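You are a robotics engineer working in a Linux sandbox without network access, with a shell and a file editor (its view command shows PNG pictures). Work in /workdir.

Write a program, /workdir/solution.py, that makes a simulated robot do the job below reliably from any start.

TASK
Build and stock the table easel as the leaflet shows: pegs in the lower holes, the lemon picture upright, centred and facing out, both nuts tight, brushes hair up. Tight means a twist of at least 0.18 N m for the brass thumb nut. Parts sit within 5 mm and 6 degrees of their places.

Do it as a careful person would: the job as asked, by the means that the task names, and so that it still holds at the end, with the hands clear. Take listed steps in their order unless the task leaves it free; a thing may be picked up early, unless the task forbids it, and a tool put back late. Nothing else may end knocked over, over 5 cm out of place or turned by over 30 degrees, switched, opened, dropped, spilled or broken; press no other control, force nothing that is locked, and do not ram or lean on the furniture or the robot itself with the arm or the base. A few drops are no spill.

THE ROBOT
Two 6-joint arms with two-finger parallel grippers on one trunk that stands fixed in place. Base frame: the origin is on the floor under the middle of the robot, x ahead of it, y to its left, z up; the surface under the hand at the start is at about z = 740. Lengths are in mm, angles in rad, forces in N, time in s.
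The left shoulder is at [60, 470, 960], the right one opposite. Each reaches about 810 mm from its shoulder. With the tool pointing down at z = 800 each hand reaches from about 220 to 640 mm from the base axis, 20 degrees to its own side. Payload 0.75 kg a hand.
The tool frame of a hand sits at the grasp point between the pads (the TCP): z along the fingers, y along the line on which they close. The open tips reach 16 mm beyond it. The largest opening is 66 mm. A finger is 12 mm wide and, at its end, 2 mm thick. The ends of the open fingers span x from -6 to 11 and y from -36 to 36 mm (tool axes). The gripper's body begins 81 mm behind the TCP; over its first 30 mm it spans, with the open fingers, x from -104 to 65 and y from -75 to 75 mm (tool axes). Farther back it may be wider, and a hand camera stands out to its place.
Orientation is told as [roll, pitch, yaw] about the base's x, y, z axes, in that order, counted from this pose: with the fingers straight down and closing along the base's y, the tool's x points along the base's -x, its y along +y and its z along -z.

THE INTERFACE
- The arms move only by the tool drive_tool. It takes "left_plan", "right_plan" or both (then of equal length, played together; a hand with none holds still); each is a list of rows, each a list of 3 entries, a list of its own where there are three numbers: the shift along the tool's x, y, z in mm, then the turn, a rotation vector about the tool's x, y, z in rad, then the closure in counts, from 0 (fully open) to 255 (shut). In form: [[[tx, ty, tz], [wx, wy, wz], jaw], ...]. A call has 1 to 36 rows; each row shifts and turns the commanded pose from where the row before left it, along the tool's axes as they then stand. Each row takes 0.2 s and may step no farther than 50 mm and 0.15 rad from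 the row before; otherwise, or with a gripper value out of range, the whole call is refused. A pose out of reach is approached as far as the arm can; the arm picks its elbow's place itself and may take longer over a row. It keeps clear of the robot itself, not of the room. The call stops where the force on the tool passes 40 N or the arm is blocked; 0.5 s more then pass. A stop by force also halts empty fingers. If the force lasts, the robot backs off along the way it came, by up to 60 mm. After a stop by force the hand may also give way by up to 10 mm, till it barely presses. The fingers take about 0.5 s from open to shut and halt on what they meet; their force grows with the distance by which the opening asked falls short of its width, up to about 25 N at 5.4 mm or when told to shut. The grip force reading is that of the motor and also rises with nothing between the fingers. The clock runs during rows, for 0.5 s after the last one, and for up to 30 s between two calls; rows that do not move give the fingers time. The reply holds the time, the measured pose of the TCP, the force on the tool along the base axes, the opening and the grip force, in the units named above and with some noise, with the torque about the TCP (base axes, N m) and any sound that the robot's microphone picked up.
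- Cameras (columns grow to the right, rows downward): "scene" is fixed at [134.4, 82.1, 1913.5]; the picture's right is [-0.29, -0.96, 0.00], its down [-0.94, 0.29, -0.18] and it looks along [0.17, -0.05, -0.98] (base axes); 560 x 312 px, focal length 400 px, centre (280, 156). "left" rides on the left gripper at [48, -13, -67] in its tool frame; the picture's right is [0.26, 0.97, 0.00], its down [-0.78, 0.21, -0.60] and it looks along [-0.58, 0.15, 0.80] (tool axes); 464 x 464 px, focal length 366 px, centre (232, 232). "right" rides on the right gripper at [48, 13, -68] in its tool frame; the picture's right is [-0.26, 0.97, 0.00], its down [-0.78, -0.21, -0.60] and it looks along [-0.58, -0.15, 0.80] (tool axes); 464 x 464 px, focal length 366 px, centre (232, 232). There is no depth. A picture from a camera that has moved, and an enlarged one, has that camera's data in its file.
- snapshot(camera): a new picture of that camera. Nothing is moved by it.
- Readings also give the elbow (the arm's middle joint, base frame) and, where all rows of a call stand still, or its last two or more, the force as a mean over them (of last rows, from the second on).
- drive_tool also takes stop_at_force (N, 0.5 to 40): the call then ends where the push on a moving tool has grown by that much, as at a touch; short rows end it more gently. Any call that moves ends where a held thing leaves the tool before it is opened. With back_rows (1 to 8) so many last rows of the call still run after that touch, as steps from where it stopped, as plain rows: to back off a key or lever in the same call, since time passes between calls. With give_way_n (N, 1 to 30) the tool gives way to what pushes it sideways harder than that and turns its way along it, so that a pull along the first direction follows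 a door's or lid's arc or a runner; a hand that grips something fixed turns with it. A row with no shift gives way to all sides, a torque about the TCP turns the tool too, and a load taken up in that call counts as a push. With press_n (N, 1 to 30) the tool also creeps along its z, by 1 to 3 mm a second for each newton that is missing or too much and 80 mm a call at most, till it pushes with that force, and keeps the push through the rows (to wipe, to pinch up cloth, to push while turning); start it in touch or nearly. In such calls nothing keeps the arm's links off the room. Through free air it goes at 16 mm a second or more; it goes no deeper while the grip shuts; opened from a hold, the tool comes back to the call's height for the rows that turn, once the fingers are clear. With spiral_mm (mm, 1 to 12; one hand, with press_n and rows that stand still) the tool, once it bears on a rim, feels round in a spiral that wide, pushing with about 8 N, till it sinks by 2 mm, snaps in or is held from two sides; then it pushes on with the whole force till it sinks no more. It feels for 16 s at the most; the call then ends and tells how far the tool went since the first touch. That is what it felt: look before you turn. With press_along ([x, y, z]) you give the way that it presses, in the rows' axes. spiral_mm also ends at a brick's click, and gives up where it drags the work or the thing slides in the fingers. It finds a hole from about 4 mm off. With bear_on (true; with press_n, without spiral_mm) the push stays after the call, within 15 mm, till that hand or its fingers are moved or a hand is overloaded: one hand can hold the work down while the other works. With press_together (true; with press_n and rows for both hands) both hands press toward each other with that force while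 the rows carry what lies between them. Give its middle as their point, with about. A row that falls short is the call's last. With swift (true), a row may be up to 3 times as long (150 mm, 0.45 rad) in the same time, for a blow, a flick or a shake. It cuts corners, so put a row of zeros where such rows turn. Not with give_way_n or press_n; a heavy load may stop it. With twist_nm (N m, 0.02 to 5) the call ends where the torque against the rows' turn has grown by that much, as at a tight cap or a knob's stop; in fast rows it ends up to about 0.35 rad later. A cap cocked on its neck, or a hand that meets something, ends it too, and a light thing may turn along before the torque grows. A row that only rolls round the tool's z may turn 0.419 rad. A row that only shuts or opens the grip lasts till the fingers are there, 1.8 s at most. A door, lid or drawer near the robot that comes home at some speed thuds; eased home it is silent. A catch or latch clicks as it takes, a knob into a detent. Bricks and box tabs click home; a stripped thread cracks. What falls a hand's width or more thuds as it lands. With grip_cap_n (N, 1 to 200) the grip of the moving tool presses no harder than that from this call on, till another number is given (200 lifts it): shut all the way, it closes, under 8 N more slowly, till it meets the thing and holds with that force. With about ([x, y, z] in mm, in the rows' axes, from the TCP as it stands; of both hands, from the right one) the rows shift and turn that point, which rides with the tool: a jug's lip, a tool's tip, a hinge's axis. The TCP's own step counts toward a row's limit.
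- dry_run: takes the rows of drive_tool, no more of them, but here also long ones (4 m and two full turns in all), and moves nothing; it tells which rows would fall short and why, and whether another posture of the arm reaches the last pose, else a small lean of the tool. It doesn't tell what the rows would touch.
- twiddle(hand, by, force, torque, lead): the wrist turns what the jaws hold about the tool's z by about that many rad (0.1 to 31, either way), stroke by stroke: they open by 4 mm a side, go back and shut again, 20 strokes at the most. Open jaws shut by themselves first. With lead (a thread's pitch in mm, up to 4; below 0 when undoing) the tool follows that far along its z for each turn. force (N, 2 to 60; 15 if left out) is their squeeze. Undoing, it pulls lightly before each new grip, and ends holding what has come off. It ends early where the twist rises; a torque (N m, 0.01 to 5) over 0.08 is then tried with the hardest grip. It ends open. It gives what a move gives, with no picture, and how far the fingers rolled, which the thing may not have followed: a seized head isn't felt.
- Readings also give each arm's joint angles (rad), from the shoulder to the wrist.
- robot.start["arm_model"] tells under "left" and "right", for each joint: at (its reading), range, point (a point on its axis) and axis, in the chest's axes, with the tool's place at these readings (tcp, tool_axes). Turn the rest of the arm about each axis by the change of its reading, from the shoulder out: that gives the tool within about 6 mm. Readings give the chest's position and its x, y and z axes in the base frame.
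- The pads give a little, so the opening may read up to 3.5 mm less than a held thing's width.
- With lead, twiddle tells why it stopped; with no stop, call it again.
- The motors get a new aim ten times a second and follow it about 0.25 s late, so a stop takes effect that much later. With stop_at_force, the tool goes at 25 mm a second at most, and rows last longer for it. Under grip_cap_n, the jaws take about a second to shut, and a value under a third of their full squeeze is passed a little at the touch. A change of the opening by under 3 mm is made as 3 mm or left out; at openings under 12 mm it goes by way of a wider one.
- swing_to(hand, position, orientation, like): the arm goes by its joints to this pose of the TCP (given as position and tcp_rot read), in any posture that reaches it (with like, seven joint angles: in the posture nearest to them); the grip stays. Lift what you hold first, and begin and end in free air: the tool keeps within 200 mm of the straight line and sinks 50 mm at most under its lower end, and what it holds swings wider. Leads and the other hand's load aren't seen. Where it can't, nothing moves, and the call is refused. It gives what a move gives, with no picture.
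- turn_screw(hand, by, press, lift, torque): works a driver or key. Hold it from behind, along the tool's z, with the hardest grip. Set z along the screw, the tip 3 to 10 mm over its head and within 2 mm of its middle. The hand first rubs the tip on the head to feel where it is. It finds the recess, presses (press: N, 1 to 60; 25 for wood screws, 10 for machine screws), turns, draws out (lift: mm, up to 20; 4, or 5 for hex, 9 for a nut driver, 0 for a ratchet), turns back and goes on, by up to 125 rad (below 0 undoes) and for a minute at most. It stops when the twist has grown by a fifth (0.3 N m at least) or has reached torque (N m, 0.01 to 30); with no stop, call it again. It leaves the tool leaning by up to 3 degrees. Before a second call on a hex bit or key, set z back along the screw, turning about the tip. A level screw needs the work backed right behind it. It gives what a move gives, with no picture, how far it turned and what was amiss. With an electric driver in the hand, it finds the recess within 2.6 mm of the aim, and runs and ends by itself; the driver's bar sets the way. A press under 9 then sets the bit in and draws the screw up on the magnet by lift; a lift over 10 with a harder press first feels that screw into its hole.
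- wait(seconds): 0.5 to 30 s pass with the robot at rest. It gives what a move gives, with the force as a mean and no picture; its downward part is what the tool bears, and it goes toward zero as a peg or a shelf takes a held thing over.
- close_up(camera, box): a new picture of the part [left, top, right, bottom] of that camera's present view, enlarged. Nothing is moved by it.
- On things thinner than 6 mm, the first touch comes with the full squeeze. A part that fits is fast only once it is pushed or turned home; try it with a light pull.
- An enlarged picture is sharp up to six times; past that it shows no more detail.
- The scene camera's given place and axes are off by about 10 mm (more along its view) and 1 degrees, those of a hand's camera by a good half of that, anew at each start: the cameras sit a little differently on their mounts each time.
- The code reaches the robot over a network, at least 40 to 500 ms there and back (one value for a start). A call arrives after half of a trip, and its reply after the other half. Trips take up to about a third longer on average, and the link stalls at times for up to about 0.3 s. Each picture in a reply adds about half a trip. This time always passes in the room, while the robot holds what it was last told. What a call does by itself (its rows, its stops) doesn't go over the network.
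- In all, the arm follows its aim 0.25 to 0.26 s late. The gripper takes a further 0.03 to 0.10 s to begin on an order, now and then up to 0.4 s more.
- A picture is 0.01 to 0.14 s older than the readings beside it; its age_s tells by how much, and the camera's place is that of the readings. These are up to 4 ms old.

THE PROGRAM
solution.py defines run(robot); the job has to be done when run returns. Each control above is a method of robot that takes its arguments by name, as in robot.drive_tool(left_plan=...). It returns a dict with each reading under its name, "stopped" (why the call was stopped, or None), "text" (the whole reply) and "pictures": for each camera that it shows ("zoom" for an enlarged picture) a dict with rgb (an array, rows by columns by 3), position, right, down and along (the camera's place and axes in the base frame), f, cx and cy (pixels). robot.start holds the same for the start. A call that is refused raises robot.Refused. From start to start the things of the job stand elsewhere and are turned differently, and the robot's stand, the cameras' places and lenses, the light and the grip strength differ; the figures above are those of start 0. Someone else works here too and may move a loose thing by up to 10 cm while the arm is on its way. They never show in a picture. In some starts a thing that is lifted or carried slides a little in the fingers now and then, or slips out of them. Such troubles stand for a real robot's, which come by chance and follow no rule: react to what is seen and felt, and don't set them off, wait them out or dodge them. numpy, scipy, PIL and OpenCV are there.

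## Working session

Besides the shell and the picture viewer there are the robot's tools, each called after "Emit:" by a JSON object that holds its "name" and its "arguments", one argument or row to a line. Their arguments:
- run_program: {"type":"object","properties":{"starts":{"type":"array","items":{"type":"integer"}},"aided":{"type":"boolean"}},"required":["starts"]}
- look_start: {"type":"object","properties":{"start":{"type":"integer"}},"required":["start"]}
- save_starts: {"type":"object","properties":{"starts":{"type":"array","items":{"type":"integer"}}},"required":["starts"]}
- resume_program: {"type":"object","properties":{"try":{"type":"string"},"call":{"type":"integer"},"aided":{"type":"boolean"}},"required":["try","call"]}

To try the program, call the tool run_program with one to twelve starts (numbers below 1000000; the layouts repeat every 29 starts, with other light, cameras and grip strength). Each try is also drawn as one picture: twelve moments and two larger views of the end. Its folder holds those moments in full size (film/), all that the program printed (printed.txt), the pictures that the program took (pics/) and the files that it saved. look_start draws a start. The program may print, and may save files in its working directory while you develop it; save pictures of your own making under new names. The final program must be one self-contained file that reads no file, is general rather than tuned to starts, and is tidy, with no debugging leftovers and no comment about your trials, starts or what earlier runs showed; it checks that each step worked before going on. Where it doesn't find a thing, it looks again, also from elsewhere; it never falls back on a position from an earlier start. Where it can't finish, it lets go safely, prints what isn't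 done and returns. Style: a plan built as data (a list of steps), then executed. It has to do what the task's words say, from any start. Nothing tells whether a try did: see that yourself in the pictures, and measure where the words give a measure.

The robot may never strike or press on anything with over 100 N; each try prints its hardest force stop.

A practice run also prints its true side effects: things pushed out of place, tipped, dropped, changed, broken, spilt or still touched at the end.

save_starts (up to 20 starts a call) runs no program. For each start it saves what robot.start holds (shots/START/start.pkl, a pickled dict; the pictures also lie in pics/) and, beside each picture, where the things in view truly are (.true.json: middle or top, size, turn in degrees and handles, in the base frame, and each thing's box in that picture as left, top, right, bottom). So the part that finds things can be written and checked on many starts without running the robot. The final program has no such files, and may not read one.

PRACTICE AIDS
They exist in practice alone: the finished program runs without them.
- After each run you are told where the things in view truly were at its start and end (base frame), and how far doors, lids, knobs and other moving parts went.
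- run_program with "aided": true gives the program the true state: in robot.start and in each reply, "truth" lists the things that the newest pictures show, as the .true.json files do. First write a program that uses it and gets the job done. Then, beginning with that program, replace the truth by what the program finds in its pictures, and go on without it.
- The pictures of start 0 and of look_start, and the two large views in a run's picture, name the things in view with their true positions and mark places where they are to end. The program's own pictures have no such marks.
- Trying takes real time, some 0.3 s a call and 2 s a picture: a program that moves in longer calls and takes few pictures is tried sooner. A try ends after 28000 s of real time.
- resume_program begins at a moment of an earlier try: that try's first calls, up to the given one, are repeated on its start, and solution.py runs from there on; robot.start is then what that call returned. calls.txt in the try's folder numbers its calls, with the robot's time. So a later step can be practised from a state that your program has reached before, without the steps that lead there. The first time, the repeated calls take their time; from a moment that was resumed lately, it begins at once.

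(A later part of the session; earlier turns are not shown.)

```bash
cd /workdir; cat src/g_find.py
```

```text
# ---------------------------------------------------------------- finding things

TABLE_HUES = np.array([-0.1, 0.21])
COMPASS = np.array([np.cos(np.arange(16) * np.pi / 8), np.sin(np.arange(16) * np.pi / 8)])
LEAST_IN_SIGHT = {'base': 0.5, 'leaflet': 0.3, 'canvas': 0.6, 'rack': 0.6}
CONVINCING = {'ledge': 0.72, 'upright': 0.77, 'rail': 0.72, 'clamp': 0.72, 'canvas': 0.62}
STANDS = {'canvas': 'holder', 'red brush': 'rack', 'blue brush': 'rack'}


def likeness(picture):
    """How much each pixel looks like each colour, taking the table's green as the measure."""
    rgb = cv2.GaussianBlur(picture.rgb, (0, 0), 0.7)
    tones, glare = tone(rgb), np.clip((rgb.max(-1) - np.float32(215)) / 30, 0, 1)[..., None]
    few, table = tones[::4, ::4].reshape(-1, 3), np.r_[2.8, TABLE_HUES]
    for width in (0.12, 0.08, 0.05):
        green = few[(norm(few[:, 1:] - table[1:]) < width) & (few[:, 0] > 2.3)]
        table = np.median(green, 0) if len(green) > 60 else table
    apart = []
    for mean, spread in zip(TONES, TONE_SPREADS):
        off = (tones - np.float32(table) - mean) / spread
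        paled = np.where(off * np.sign(mean) * (-1, 1, 1) < 0, 1 - 0.6 * glare, 1) if mean[0] >= 0 else 1
        apart.append(np.square(off * paled).sum(-1))
    like = 1 / (1 + np.square(np.stack(apart, -1) / 7))
    like[..., :1] *= 1 - glare
    like[..., 1:] *= 1 - like[..., :1]
    return like


class Sight:
    """A picture sorted into colours, with the depth and paint of the known things that it shows."""

    def __init__(self, world, picture):
        self.world, self.picture, self.like = world, picture, likeness(picture)

    def widen_table(self):
        """Takes the green that shows into the table's known extent."""
        v, u = np.nonzero(cv2.erode(self.like[..., 0], np.ones((9, 9)))[::4, ::4] > 0.5)
        C = self.picture.camera.T
        rays = self.picture.rays(4.0 * np.c_[u, v]) @ C[:3, :3].T
        rays = rays[rays[:, 2] < -0.45]
        if len(rays) > 300:
            low, high = np.percentile(C[:2, 3] + rays[:, :2] * (TABLE_Z - C[2, 3]) / rays[:, 2:], (0.5, 99.5), axis=0)
            self.world.table = np.array([np.minimum(low, self.world.table[0]), np.maximum(high, self.world.table[1])])

    def leave_out(self, thing):
        with_it = [other for other in self.world.things.values() if other is thing or other.parent is thing]
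        self.C, self.others = self.picture.camera.T, self.world.backdrop(with_it)
        grid = np.moveaxis(np.mgrid[:self.picture.size[1] + 1:3, :self.picture.size[0] + 1:3][::-1], 0, -1)
        self.rays = self.picture.rays(grid.reshape(-1, 2)) @ self.C[:3, :3].T
        depth, self.paint = (a.reshape(grid.shape[:2]) for a in cast(self.C[:3, 3], self.rays, self.others)[:2])
        self.depth = np.where(self.paint > 0, depth, 1e6)
        return self

    def colours(self, pixels, distance, paints):
        """At some pixels: the likeness to some paints, to what is known to be there, and whether that hides them."""
        u, v = np.moveaxis(np.clip(np.rint(pixels), 0, self.picture.size - 1).astype(int), -1, 0)
        known, depth = self.paint[(v + 1) // 3, (u + 1) // 3], self.depth[(v + 1) // 3, (u + 1) // 3]
        hidden = ~self.picture.holds(pixels) | (depth < distance - 3) | (known == paints)
        return self.like[v, u, paints], np.maximum(self.like[v, u, 0], self.like[v, u, known]), hidden

    def shows(self, shape, T):
        """The shares of a placed shape that are in sight, and that are in sight and look like the bare table."""
        seen = move(inv(self.C) @ T, shape.middle + 0.9 * (shape.skin(shape.radius / 5) - shape.middle))
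        pixels = self.picture.pixels(seen)
        hidden = self.colours(pixels, norm(seen), -1)[2]
        return (~hidden).mean(), (~hidden * self.colours(pixels, norm(seen), 0)[0]).mean()

    def seeds(self, colour, height):
        """Where things of a colour, with their middles at that height, may be."""
        like = np.zeros(self.paint.shape)
        some = cv2.dilate(self.like[..., PAINTS[colour]], np.ones((5, 5)))[::3, ::3]
        like[:some.shape[0], :some.shape[1]] = some
        rays = self.rays[((like > 0.3) & (self.paint != PAINTS[colour])).ravel() & (self.rays[:, 2] < -0.15)]
        return (self.C[:3, 3] + rays * (height - self.C[2, 3]) / rays[:, 2:])[:, :2]


class Template:
    """A shape that rests on the table, or some way above it. A place of it is an x, a y and a heading."""

    def __init__(self, shape, up, lift=0.0):
        T = swing(up, Z) @ shift(-shape.middle)
        self.shape, self.rest = shape, shift(0, 0, TABLE_Z + lift - shape.bottom(T)) @ T
        self.middle, self.round = move(self.rest, shape.middle), not shape.symmetry and abs(up[2]) > 0.9
        self.lift = lift
        solids = [solid for solid in shape.solids if solid.colour != 'table']
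        skins = [solid.middle + 0.85 * (solid.skin(shape.radius / 12) - solid.middle) for solid in solids]
        paints = np.repeat([PAINTS[solid.colour] for solid in solids], [len(skin) for skin in skins])
        paints[::2][paints[::2] == PAINTS['white']] = PAINTS['print']
        some = np.random.default_rng(0).permutation(len(paints))[:60]
        self.inside, self.paints = move(self.rest, np.vstack(skins)[some]), paints[some]
        directions = np.vstack([DRAWS[:40, :3], box(*[(-1, 1)] * 3)])
        self.corners = move(self.rest, shape.points[np.unique((shape.points @ directions.T).argmax(0))])

    def pose(self, place):
        return shift(place[0], place[1], 0) @ turn(Z, place[2]) @ self.rest

    def scores(self, sight, places):
        """How well, from 0 to 1, its colours show within its silhouette at each place and not around it."""
        views = hinge(2, places[:, 2])
        views[:, :2, 3] = places[:, :2]
        views = inv(sight.C) @ views
        inside, corners = (points @ views[:, :3, :3].transpose(0, 2, 1) + views[:, None, :3, 3]
                           for points in (self.inside, self.corners))
        like, _, hidden = sight.colours(sight.picture.pixels(inside), norm(inside), self.paints)
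        filled = np.where(hidden, 0.3, like).mean(1) * np.clip(3 * (~hidden).mean(1), 0, 1)
        distance, corners = norm(corners).min(1)[:, None], sight.picture.pixels(corners)
        margin = 1.5 + (2.5 + self.shape.radius / 60) * sight.picture.focal / distance[..., None]
        rim = np.take_along_axis(corners, (corners @ COMPASS).argmax(1)[..., None], 1) + margin * COMPASS.T
        sides = np.roll(rim, -1, 1) - rim
        rim = np.concatenate([rim + share * sides for share in (0.15, 0.5, 0.85)], 1)
        like, usual, hidden = sight.colours(rim, distance, PAINTS[self.shape.colour])
        clear = np.where(hidden, 0.6, np.maximum(usual, 0.6 * (1 - like)))
        worst = clear.reshape(len(places), 3, -1).mean(1).min(1)
        return filled * np.average(clear, 1, np.tile(np.sqrt(norm(sides)), 3)) * (0.4 + 0.6 * np.minimum(worst / 0.6, 1))

    def refine(self, sight, places):
        """The best place near each of some places, and its score."""
        length = np.ptp(self.corners[:, :2], axis=0).max()
        for width in (1, 0.7, 0.5, 0.3, 0.2, 0.1):
            jitter = sight.world.random.normal(0, width, (len(places), 70, 3)) * (3 + length / 16, 3 + length / 16, 0.12)
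            jitter[:, 0] = 0
            tried = places[:, None] + jitter * (1, 1, not self.round)
            scores = self.scores(sight, tried.reshape(-1, 3)).reshape(len(places), -1)
            places = tried[range(len(places)), scores.argmax(1)]
        return places, scores.max(1)

    def guesses(self, sight, seeds):
        """The best few places, well apart, near some seeds; with their scores."""
        if not len(seeds):
            return []
        random, draws = sight.world.random, min(len(seeds) * (6 if self.round else 120), 9000)
        places = np.c_[random.choice(seeds, draws) + random.normal(0, 2, (draws, 2)), random.uniform(-np.pi, np.pi, draws)]
        places, scores = self.refine(sight, places[self.apart(places, self.scores(sight, places), 14)])
        return [(scores[k], self, places[k]) for k in self.apart(places, scores, 4)]

    def apart(self, places, scores, count):
        kept, left = [], scores.copy()
        while len(kept) < count and left.max() >= 0:
            kept.append(left.argmax())
            left[norm(places[:, :2] - places[kept[-1], :2]) < min(np.ptp(self.corners, axis=0).min() + 8, 40)] = -1
        return kept


def templates(thing):
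    """The ways that a thing may rest: as things are laid out or, once it has been handled, on any side."""
    shape = CANVAS_IN_HOLDER if thing.kind == 'canvas' and not thing.handled else thing.shape
    ways = [Template(shape, X if thing.kind == 'upright' else Z, 4 * thing.kind.endswith('brush'))]
    if thing.handled:
        ups = [Z, X, -Z, Y, -X, -Y][:2 if thing.kind == 'rail' else {0: 3, 2: 4, 1: 6}[shape.symmetry]]
        ups = [shape.settled(up) for up in ups if np.ptp(shape.points @ up) < 60]
        lifts = (0, PLATE_Z) if shape.radius < 40 else (0,)
        return ways * (thing.kind == 'canvas' or thing.kind.endswith('brush')) + [
            Template(shape, up, lift) for up in ups for lift in lifts]
    return ways + [Template(shape, X)] * (thing.kind == 'peg')


def vacant(world, thing, places, lift):
    """Whether a thing may stand at each of some places: on the table or the base, and not within another thing."""
    points = np.c_[places[:, :2], np.full(len(places), TABLE_Z + lift + 5)]
    free = ((places[:, :2] > world.table[0] + (10, -15)) & (places[:, :2] < world.table[1] + 15)).all(1)
    if lift == PLATE_Z:
        free &= SHAPES['base'].solids[0].distance(move(inv(world['base'].T), points - 12 * Z)) < 0
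    for shape, T in world.placed([thing]):
        if shape is not SHAPES.get(STANDS.get(thing.kind)):
            free &= np.min([solid.distance(move(inv(T), points)) for solid in shape.solids], 0) > 3
    return free


def narrow_doubt(shape, T):
    """How far off a pose may be that was found by colours alone."""
    A, size = adjoint(shift(shape.middle)), shape.high - shape.low
    up, loose = np.abs(T[2, :3]), 2.5 if shape.colour == 'white' else 1
    return A @ np.diag(np.square(np.r_[3 + (1 - up) * (size / 22 + loose), 0.02 + 0.02 * loose * up])) @ A.T


def examine(sight, thing, template, place):
    """The way round, if there is a clear one, in which a guess fits the picture's edges."""
    ways, places = [], np.array([place, place + (0, 0, np.pi)][:1 if template.round else 2])
    if thing.kind in ('canvas', 'leaflet') and not thing.handled:
        places = places[np.cos(places[:, 2]) > 0]
    for place, score in zip(*template.refine(sight, places)):
        T = template.pose(place)
        if score < 0.2 or sight.shows(thing.shape, T)[0] < LEAST_IN_SIGHT.get(thing.kind, 0.8):
            continue
        found = fit(sight.picture, sight.C, template.shape, T, sight.others, narrow_doubt(thing.shape, T))
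        if found and found.count >= 30 and found.quality * score ** 0.5 > 0.38:
            turned_by = Rotation.from_matrix((found.T @ inv(template.rest))[:3, :3]).as_euler('xyz')[2]
            ways.append((found.quality, score, template, [*move(found.T, template.shape.middle)[:2], turned_by]))
    ways.sort(key=lambda way: -way[0])
    undecided = len(ways) > 1 and thing.kind not in ('rail', 'rack') and ways[0][0] < ways[1][0] + 0.08
    return [way for way in ways[:1] if way[0] > CONVINCING.get(thing.kind, 0.55) and not undecided]


def find(sight, thing):
    """Looks in a picture for a thing on the table, by its colours and then by its edges."""
    world, guesses = sight.world, []
    sight.leave_out(thing)
    for template in templates(thing):
        seeds = sight.seeds(thing.shape.colour, template.middle[2])
        guesses += template.guesses(sight, seeds[vacant(world, thing, seeds, template.lift)])
    verdicts = [verdict for score, template, place in sorted(guesses, key=lambda guess: -guess[0])[:4 + 4 * thing.handled]
                if score > 0.2 and vacant(world, thing, place[None], template.lift)[0]
                for verdict in examine(sight, thing, template, place)]
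    if not verdicts:
        return False
    merits = [quality * score ** 0.5 * (1.1 if template.rest[2, :3] @ thing.last_up > 0.9 else 1)
              for quality, score, template, _ in verdicts]
    *_, template, place = verdicts[np.argmax(merits)]
    T, tilt = template.pose(place), 0.03 if thing.handled or thing.kind in STANDS else 0.003
    if thing.found and template.shape is thing.shape:
        T = min(T @ symmetries(thing.shape, 72), key=lambda alike: norm(gap(alike, thing.T)[3:]))
    thing.put(T, [40, 40, 2 if thing.handled else 0.2, tilt, tilt, 0.003 if template.round else 0.1],
              pivot=shift(*place[:2], TABLE_Z + template.lift))
    thing.play = None
    if template.shape is CANVAS_IN_HOLDER:
        world['holder'].put(T @ shift(0, 0, -HOLDER_FLOOR), flat_doubt(1.5, 0.01), thing)
    found = world.measure(sight.picture, thing, narrow_doubt(thing.shape, T) / 9)
    if not found or found.quality < SEEN:
        thing.lose()
    return thing.found


def scan(arm):
    """Takes a picture, measures what is known, and looks for what has been moved or not yet been found."""
    world, picture = arm.world, arm.world.shoot(arm.camera)
    sight = Sight(world, picture)
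    sight.widen_table()
    seen = {thing: seen[0] for thing, seen in world.study([picture], world.things.values()).items()}
    arm.views += bool(seen.get(world['base']))
    for thing in world.things.values() if arm.views >= 3 else [world['base']]:
        if thing.kind == 'holder' or thing.found and (thing.parent or seen.get(thing, None) is None):
            continue
        if thing.found:
            if seen[thing] and thing.quality > CONVINCING.get(thing.kind, 0):
                continue
            in_sight, bare = sight.leave_out(thing).shows(thing.shape, thing.T)
            note('  missed', thing.name, thing.quality, in_sight, bare) if in_sight > .5 else 0  # note
            if in_sight < 0.5 or bare < 0.12 and (in_sight < 0.8 or not thing.shape.symmetry):
                continue
        if find(sight, thing):
            seen[thing] = True
            note('  found', thing.name, thing.middle)
        elif thing.found and bare > 0.5 * in_sight:
            thing.lose()
    return seen


def viewpoints(arm, point, distances, slants, count=1500):
    """Random postures from which an arm's camera looks at a point, so far off and so far from the vertical."""
    random = arm.world.random
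    slant, bearing = random.uniform(*slants, count), random.uniform(-np.pi, np.pi, count)
    C = hinge(2, bearing) @ hinge(1, np.pi - slant) @ hinge(2, random.uniform(-np.pi, np.pi, count))
    C[:, :3, 3] = point - (C[:, :3, 2] - 0.1 * C[:, :3, 1]) * random.uniform(*distances, (count, 1))
    postures = inverse(arm.side, C @ inv(arm.camera.local))
    return postures[slack(postures) > 0.12]


def reach_any(arm, postures, margin=25.0):
    """Takes an arm to the first of some postures that is clear and can be got to."""
    obstacles, tries = arm.world.obstacles(arm), 0
    for q in postures[:60]:
        if tries < 3 and arm_clearance(arm, q[None], obstacles, laden=True)[0] >= margin:
            try:
                legs = route(arm, q)
            except Trouble:
                tries += 1
                continue
            drive(arm, legs)
            return True
    return False


def scan_from(arm, point, distances=(380, 520), slants=(0, 0.8)):
    postures = viewpoints(arm, np.r_[point[:2], TABLE_Z + 20], distances, slants)
    postures[:4] = postures[np.argsort(np.abs(postures[:4] - arm.q).max(1))]
    return scan(arm) if reach_any(arm, postures) else {}


def nearer_arm(world, point):
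    arm = world.arms[int(point[1] < 0)]
    park(world.other(arm))
    return arm


def sweep(world, wanted, around):
    """Looks at the table from many places, outward from a point, until the wanted things are found."""
    for spacing in (190, 150, 120):
        spots = np.array([(x, y) for x in np.arange(330, 780, spacing) for y in np.arange(-700, 800, spacing)], float)
        spots = np.vstack([around[:2], spots + world.random.uniform(-25, 25, spots.shape)])
        for spot in spots[np.argsort(norm(spots - around[:2]))]:
            if all(thing.found for thing in wanted):
                return
            if not world['base'].found or ((spot > world.table[0] + 30) & (spot < world.table[1] - 30)).all():
                scan_from(nearer_arm(world, spot), spot)
        for thing in wanted:
            thing.handled |= not thing.found and thing.kind not in ('base', 'leaflet', 'holder', 'rack')
    missing = [thing.name for thing in wanted if not thing.found]
    if missing:
        raise Trouble('not found: ' + ', '.join(missing))


def find_again(world, thing):
    """Looks for a lost thing, and then makes sure from close by how it lies."""
    for _ in range(3):
        if not thing.found:
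            sweep(world, [thing], thing.last_seen)
            for _ in range(2):
                if thing.found:
                    scan_from(nearer_arm(world, thing.middle), thing.middle, (240, 360), (0.3, 0.9))


def survey(world):
    """Finds the base, learns each arm's errors from views of it, and finds everything else."""
    base = world['base']
    for arm in world.arms:
        arm.anchor()
    sweep(world, [base], np.array([500.0, 60.0]))
    for arm in world.arms:
        park(world.other(arm))
        for _ in range(14):
            if arm.views < 6:
                scan_from(arm, base.middle + (0, 20 * arm.side * arm.views, 0), (330, 480), (0, 1))
        if arm.views < 4:
            raise Trouble(f'the {arm.name} camera does not see the base')
    for arm in world.arms[::-1]:
        for spot in ((-80, 380), (120, 380), (-120, 150)):
            if not all(thing.found for thing in world.things.values()):
                park(world.other(arm))
                scan_from(arm, base.T[:2, 3] + np.multiply(spot, (1, arm.side)))
    sweep(world, list(world.things.values()), base.middle)
    world.surveyed, base.play = True, base.covariance(flat_doubt(6, 0.03), base.T)
```

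```bash
cd /workdir; cat src/i_skills.py
```

```text
# ---------------------------------------------------------------- taking things and leaving them

GRIPS = {'peg': 20, 'cup': 10, 'yellow pot': 15, 'green pot': 15, 'red brush': 15, 'blue brush': 15}


def raised(T, height):
    return shift(0, 0, height) @ T


def travel_to(arm, tool):
    q = inverse(arm.side, tool)
    if slack(q) < -0.05:
        raise Trouble(f'the {arm.name} arm does not reach there')
    travel(arm, q)


def hold(arm, thing, grasp):
    """Lets a thing ride on the tool, centred and squared up by the fingers."""
    step, pad = gap(arm.T, thing.T @ grasp) * (1, 0, 1, 0, 1, 0), arm.T @ shift(PAD)
    thing.put(nudge(arm.T, step) @ inv(grasp), [2, 1.5, 2, 0.03, 0.05, 0.03], arm.joints, pad)
    arm.load, thing.handled = thing, True
    thing.play = thing.covariance([4, 0.5, 4, 0.03, 0.1, 0.03], pad)


def see_load(arm):
    """Measures how a thing sits in the hand."""
    world, pictures, before = arm.world, [arm.world.picture(arm.camera)], arm.world.belief.state()
    for share in (0, 2, 3.5):
        arm.load.loosen(share)
        seen = world.track(pictures, arm.load)[0]
        note('held', seen, arm.load.quality, arm.width, gap(inv(arm.load.local), arm.grasp) * (1, 1, 1, 57, 57, 57))
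        if seen is not False:
            return
        world.belief.restore(before)


def look_again(arm, thing):
    """Seeks a thing from where it shows best. One that is not on the table where it was counts as lost."""
    for share in (1, 2):
        if thing.found:
            thing.loosen(share)
            postures = viewpoints(arm, thing.middle, (240, 380), (0.2, 1.4 if thing.parent else 1.0), 3000)
            if take_best_view(arm, postures, thing, {arm.world['base']: thing.middle}) and scan(arm).get(thing):
                return True
    if thing.found and thing.parent is None:
        thing.lose()
    return False


def withdraw(arm, opening):
    arm.load = None
    arm.open(opening)
    arm.go(backed(arm.T, RETREAT), 20)


def close_on(thing, carry):
    """Looks at a thing from nearer and nearer and shuts a hand on it; gives the grasp."""
    arm, world, pick, planned = carry.arm, carry.arm.world, carry.pick, thing.T
    grasp = inv(planned) @ pick.tool
    approach = forked(pick.lean) @ grasp
    note('take', thing.name, arm.name, carry.cost, 'lean', pick.lean, 'open', pick.opening, 'pad', move(grasp, PAD), 'along', grasp[:3, 2], carry.target.kind)
    arm.grasp = grasp  # note
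    if not world.holder_of(thing):
        park(world.other(arm))
    for again in (False, True):
        arm.open(pick.opening)
        travel_to(arm, backed(thing.T @ approach, HOVER))
        seen = scan(arm).get(thing)
        note('hover', seen, thing.quality, thing.found and gap(planned, thing.T))
        if not (seen or again or look_again(arm, thing)) or np.abs(thing.T @ approach - planned @ approach).max() > 15:
            raise Trouble(f'the {thing.name} is not where it was')
        if seen:
            break
    arm.go(backed(thing.T @ approach, 25), 20)
    seen = world.look(arm.camera, [thing])
    note('near', seen[thing], thing.quality, gap(planned, thing.T))
    if seen[thing] is False and thing.quality < 0.35 and not again:
        arm.go(backed(arm.T, HOVER - 25), 20)
        look_again(arm, thing)
        raise Trouble(f'the {thing.name} is not where it was')
    arm.settle(thing.T @ approach, -6 * arm.T[:3, 2])
    note('at', gap(arm.T, thing.T @ approach))
    if pick.lean:
        arm.go(thing.T @ tipped(pick.lean) @ grasp, 4)
        arm.shut(6)
    arm.shut(GRIPS.get(thing.kind, 200))
    note('shut', arm.width, carry.width, gap(arm.T, thing.T @ tipped(pick.lean) @ grasp))
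    if not -5 < arm.width - carry.width < 2.5:
        withdraw(arm, pick.opening)
        raise Trouble(f'the {thing.name} was not grasped well')
    return grasp


def take(thing, carry):
    """Grasps a thing, from where it rests or from the other hand, and lifts it."""
    arm, world, lean = carry.arm, carry.arm.world, carry.pick.lean
    giver, lying, grasp = world.holder_of(thing), thing.parent is None, close_on(thing, carry)
    world.relocate(thing, thing.T @ tipped(lean))
    hold(arm, thing, grasp)
    if giver:
        withdraw(giver, giver.width + 20)
    elif lying:
        arm.go(shift(35 * (thing.T[:3, 2] if lean else Z)) @ arm.T, 10)
    see_load(arm)


def pull(base, carry):
    """Slides the base over the table, and measures where it has got to."""
    arm, tool = carry.arm, carry.target.T @ close_on(base, carry)
    base.put(carry.target.T, flat_doubt(6, 0.04))
    arm.world.pulled = True
    try:
        arm.go(tool, 4, touching=True)
        note('pulled', gap(arm.T, tool), arm.wrench[0])
        arm.go(shift(tool[:3, 3] - arm.T[:3, 3]) @ tool, 2, touching=True)
    finally:
        withdraw(arm, carry.pick.opening)
    if not sum(bool(scan_from(arm, base.middle, (330, 480)).get(base)) for _ in range(3)):
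        base.lose()
        sweep(arm.world, [base], base.last_seen)
    note('base at', gap(carry.target.T, base.T))


def set_down(arm, target):
    """Brings what a hand holds to a place on the table, or holds it out for the other hand."""
    world, thing, station = arm.world, arm.load, station_for(arm, target)
    park(world.other(arm))
    if target.kind == 'aloft':
        travel_to(arm, station.tool)
        see_load(arm)
        return
    spot = station.tool @ thing.local
    spot = raised(spot, TABLE_Z - thing.shape.bottom(spot))
    travel_to(arm, raised(station.tool, 30))
    scan(arm)
    arm.settle(raised(spot, 4) @ inv(thing.local), 6 * Z)
    arm.go(raised(spot, -1.5) @ inv(thing.local), 2, touching=True)
    note('down', gap(thing.T, spot))
    spot[:2, 3] = thing.T[:2, 3]
    thing.put(spot, [2, 2, 0.2, 0.003, 0.003, 0.03])
    thing.play = None
    withdraw(arm, station.opening)
    scan(arm)


# ---------------------------------------------------------------- fitting things in

@dataclass
class Step:
    """A thing, the skill that fits it, and its place in a frame on the base. It is free at clear mm out of its
    place, meets the base or the posts at entry mm, and may then be off sideways by the leeway. It is brought
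    in leaning forward by the slant and then turned by the stroke, and may end up askew by lean degrees. A nudge
    is given as many pushes as are named even where the thing looks to be in its place."""
    thing: str
    skill: type
    frame: np.ndarray
    place: np.ndarray
    clear: float = 0.0
    entry: float = 0.0
    leeway: float = 0.0
    posts: tuple = ()
    out: tuple = (0, 0, 1)
    slant: float = 0.0
    stroke: float = 0.0
    lean: float = 5.5
    pushes: int = 0

    def way(self, world):
        return (world['base'].T @ self.frame)[:3, :3] @ unit(self.out)

    def on_posts(self, world, lift):
        """Where the posts pass the thing when it is that far out: as they should stand, and as they do."""
        height = min(self.place[2, 3] + lift * self.out[2], STUD_TOP)
        return (np.array([move(world['base'].T @ EASEL, (0, POSTS[name], height)) for name in self.posts]),
                np.array([move(world[name].T, height * Z) for name in self.posts]))

    def aim(self, world, lift=0.0, drawn=0.7):
        """The thing's pose on its way in. The posts have play, and a thing that slides on them draws them upright."""
        T = shift(lift * self.way(world)) @ world['base'].T @ self.frame @ self.place @ turn(Y, -self.slant)
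        if not self.posts:
            return T
        ideal, actual = self.on_posts(world, lift)
        actual += (ideal - actual) * np.clip((self.entry - 20 - lift) / 30, 0, drawn)
        if len(self.posts) > 1:
            twist = swing(ideal[1] - ideal[0], actual[1] - actual[0])
        else:
            twist = swing((world['base'].T @ EASEL)[:3, 2], world[self.posts[0]].T[:3, 2])
        return shift(actual.mean(0)) @ twist @ shift(-ideal.mean(0)) @ T

    def lift(self, world):
        """How far the thing is out of its place, along its way in."""
        return (world[self.thing].T[:3, 3] - self.aim(world)[:3, 3]) @ self.way(world)

    def home(self, world):
        return self.aim(world) @ turn(Y, self.slant)

    def mouths(self, world, lift):
        """The things that it goes into or onto, each with the point where it meets them."""
        if not self.posts:
            return {world['base']: self.aim(world, max(lift, self.entry))[:3, 3]}
        return dict(zip([world[name] for name in self.posts], self.on_posts(world, lift)[1]))

    def target(self, world):
        way = unit(self.aim(world, self.clear)[:3, 3] - self.aim(world)[:3, 3])
        return Target(self.aim(world), way, self.clear, stroke=self.stroke)

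    def sits(self, world, within=4.5):
        """Whether the thing is in its place."""
        thing = world[self.thing]
        homes = self.aim(world, drawn=0) @ turn(Y, self.slant) @ symmetries(thing.shape, 180)
        lean = np.degrees(Rotation.from_matrix((inv(thing.T) @ homes)[:, :3, :3]).magnitude().min())
        note('astray', thing.name, (thing.T[:3, 3] - homes[0, :3, 3]) @ (world['base'].T @ self.frame)[:3, :3], lean)
        return norm(thing.T[:3, 3] - homes[0, :3, 3]) < within and lean < self.lean


def foresee(observer, q, thing, mouths):
    """How well a thing's place against some mouths would be known after a look from a posture."""
    world, belief, joints = observer.world, observer.world.belief, observer.joints
    before = belief.state()
    joints.moved(q - joints.errors[0])
    for each in [thing, *mouths]:
        line = outline(world.lenses[observer.name], observer.camera.T, each.shape, each.T, world.backdrop([each]), 100)
        if line and len(line.slopes) > 25:
            information = line.slopes.T @ line.weights(np.ones(len(line.slopes))) @ line.slopes
            belief.P = belief.narrowed(relative(each, observer.camera), information)
    slopes = np.vstack([(adjoint(shift(-point)) @ (thing.slopes() - host.slopes()))[:3] for host, point in mouths.items()])
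    variance = np.sum(slopes @ belief.P * slopes) / len(mouths)
    belief.restore(before)
    return np.sqrt(variance)


def take_best_view(observer, postures, thing, mouths, beside=()):
    """Takes a camera to that posture from which it sees most of a thing at some mouths and is not in the way."""
    obstacles = observer.world.obstacles(observer)
    if observer.width < 50 and arm_clearance(observer, observer.q[None], obstacles, WIDEST)[0] > 5:
        observer.open(WIDEST)
    postures = postures[:200][arm_clearance(observer, postures[:200], obstacles + list(beside)) > 20][:30]
    doubts = [foresee(observer, q, thing, mouths) for q in postures]
    note('views', len(postures), np.sort(doubts)[:4])
    return reach_any(observer, postures[np.argsort(doubts)], 15)


class Fitting:
    """One hand brings a thing into its place while the other hand's camera watches."""

    def __init__(self, world, step):
        self.world, self.step, self.thing, self.arm = world, step, world[step.thing], fetch(world, step)
        self.observer, target = world.other(self.arm), step.target(world)
        station = station_for(self.arm, target)
        self.opening, self.spin = station.opening, inv(target.T) @ station.tool @ self.thing.local
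        self.things = [self.thing, *step.mouths(self.world, 0)] + [self.world['base']] * bool(step.posts)

    def tool(self, lift):
        return self.step.aim(self.world, lift) @ self.spin @ inv(self.thing.local)

    @property
    def lift(self):
        return self.step.lift(self.world)

    def miss(self):
        """How far the thing is off its way in, sideways at the mouths and in its turn."""
        error = self.step.aim(self.world, self.lift) @ self.spin @ inv(self.thing.T)
        points = np.array(list(self.step.mouths(self.world, self.lift).values()))
        tilt = norm(Rotation.from_matrix(error[:3, :3]).as_rotvec())
        return max(norm(move(error, points) - points).max(), tilt * 20)

    def room_needed(self):
        return [part for lift in np.linspace(0, self.step.clear, 5) for part in hand_at(self.arm, self.tool(lift), WIDEST)]

    def post_observer(self):
        mouths = self.step.mouths(self.world, self.lift)
        postures = viewpoints(self.observer, np.mean(list(mouths.values()), 0), (160, 400), (0.2, 1.6), 8000)
        if not take_best_view(self.observer, postures, self.thing, mouths, self.room_needed()):
            raise Trouble(f'the {self.thing.name} cannot be watched')

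    def watch(self, wide=False):
        """Measures the thing and what it goes onto with both cameras. True if the observer saw the thing."""
        world, camera = self.world, self.observer.camera
        mouths = self.step.mouths(world, max(self.lift, 0)).values()
        pictures = [world.picture(camera)] if wide else []
        pictures += [world.picture(camera, point + box(*[(-28, 28)] * 3)) for point in mouths]
        seen = world.study(pictures + [world.picture(self.arm.camera)], self.things[::-1])
        note('watch lift %.1f miss %.2f' % (self.lift, self.miss()), self.report(), [each.quality for each in self.things], ''.join({True: '+', False: 'x', None: '-'}[s] for s in seen[self.thing]))
        return any(seen[self.thing][:-1])

    def report(self):  # note
        return gap(self.step.aim(self.world, self.lift), self.thing.T @ inv(self.spin)) * (1, 1, 1, 57, 57, 57)  # note

    def watch_anew(self):
        for _ in range(3):
            self.post_observer()
            if self.watch(wide=True):
                return True
            self.thing.loosen()
        return False

    def align(self):
        """Brings the thing just short of the mouths."""
        for _ in range(4):
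            self.arm.run_up(self.tool(self.step.entry + 2.5), 7 * self.step.way(self.world))
            if self.miss() < self.step.leeway:
                break
        note('  align', _ + 1, self.lift, self.miss())

    def push(self, lift, pace=4.0):
        self.arm.go(self.tool(lift), pace, touching=True)
        note('push', lift, self.lift, self.arm.excess() * 1000)
        for each in self.things:
            each.loosen(0.2 if each in (self.thing, self.world['base']) else 1)

    def bear_on(self):
        self.push(self.step.entry - 5.5, 2)

    def enter(self):
        """Tries the thing against the mouths until it goes in a little."""
        for attempt in range(6):
            self.align()
            if (attempt % 3 == 2 or not self.watch()) and not self.watch_anew():
                break
            if self.miss() > self.step.leeway:
                self.align()
            self.bear_on()
            if self.lift < self.step.entry - 3:
                self.watch()
                if self.lift < self.step.entry - 2.5:
                    return True
        return False

    def sink(self):
        """Moves the thing along its way in, piece by piece. False if it gets stuck."""
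        stalls, piece = 0, 14
        while self.lift > 1.2 and stalls < (3 if self.lift > 2.2 else 1):
            before = self.lift
            self.push(max(before - piece, -2))
            if not self.watch(wide=True):
                self.watch_anew()
            stalls, piece = (stalls + 1, 7) if self.lift > before - 1 else (0, 28)
        return self.lift < 3

    def begin(self):
        """Brings the thing before its place, unless it is on its way in already."""
        if self.miss() > 5 or self.lift > self.step.clear:
            park(self.observer)
            travel_to(self.arm, self.tool(self.step.clear))
            self.thing.loosen(0.3)
            self.world.look(self.arm.camera, self.things)
        if not self.watch_anew():
            raise Trouble(f'the {self.thing.name} is not seen in the hand')

    def rest(self):
        thing, slant = self.thing, self.step.slant
        thing.put(thing.T @ turn(Y, slant), doubt(1, 0.015), self.world['base'])
        thing.play = thing.covariance([0.3, 0.3, 0.1, 0.008, 0.008 + slant / 3, 0.015], shift(move(thing.T, 18 * Z)))
        if self.step.posts:
            thing.play += thing.covariance([0, 0, 0, 0.006, 0.008, 0], self.world['base'].T @ EASEL @ shift(18 * Z))

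    def leave(self):
        self.rest()
        withdraw(self.arm, self.opening)
        if not self.watch(wide=True) and not self.watch_anew():
            self.thing.lose()
            raise Trouble(f'the {self.thing.name} is not seen in its place')

    def check(self):
        if not self.step.sits(self.world, 4.5 + 2.5 * (self.thing.kind == 'canvas')):
            raise Trouble(f'the {self.thing.name} does not sit in its place')

    def run(self):
        self.begin()
        try:
            if not ((self.lift < self.step.entry - 3 or self.enter()) and self.sink()):
                raise Trouble(f'the {self.thing.name} does not go in')
        except Trouble:
            self.arm.go(self.tool(self.step.clear), 6, touching=True)
            raise
        self.leave()
        self.check()
```

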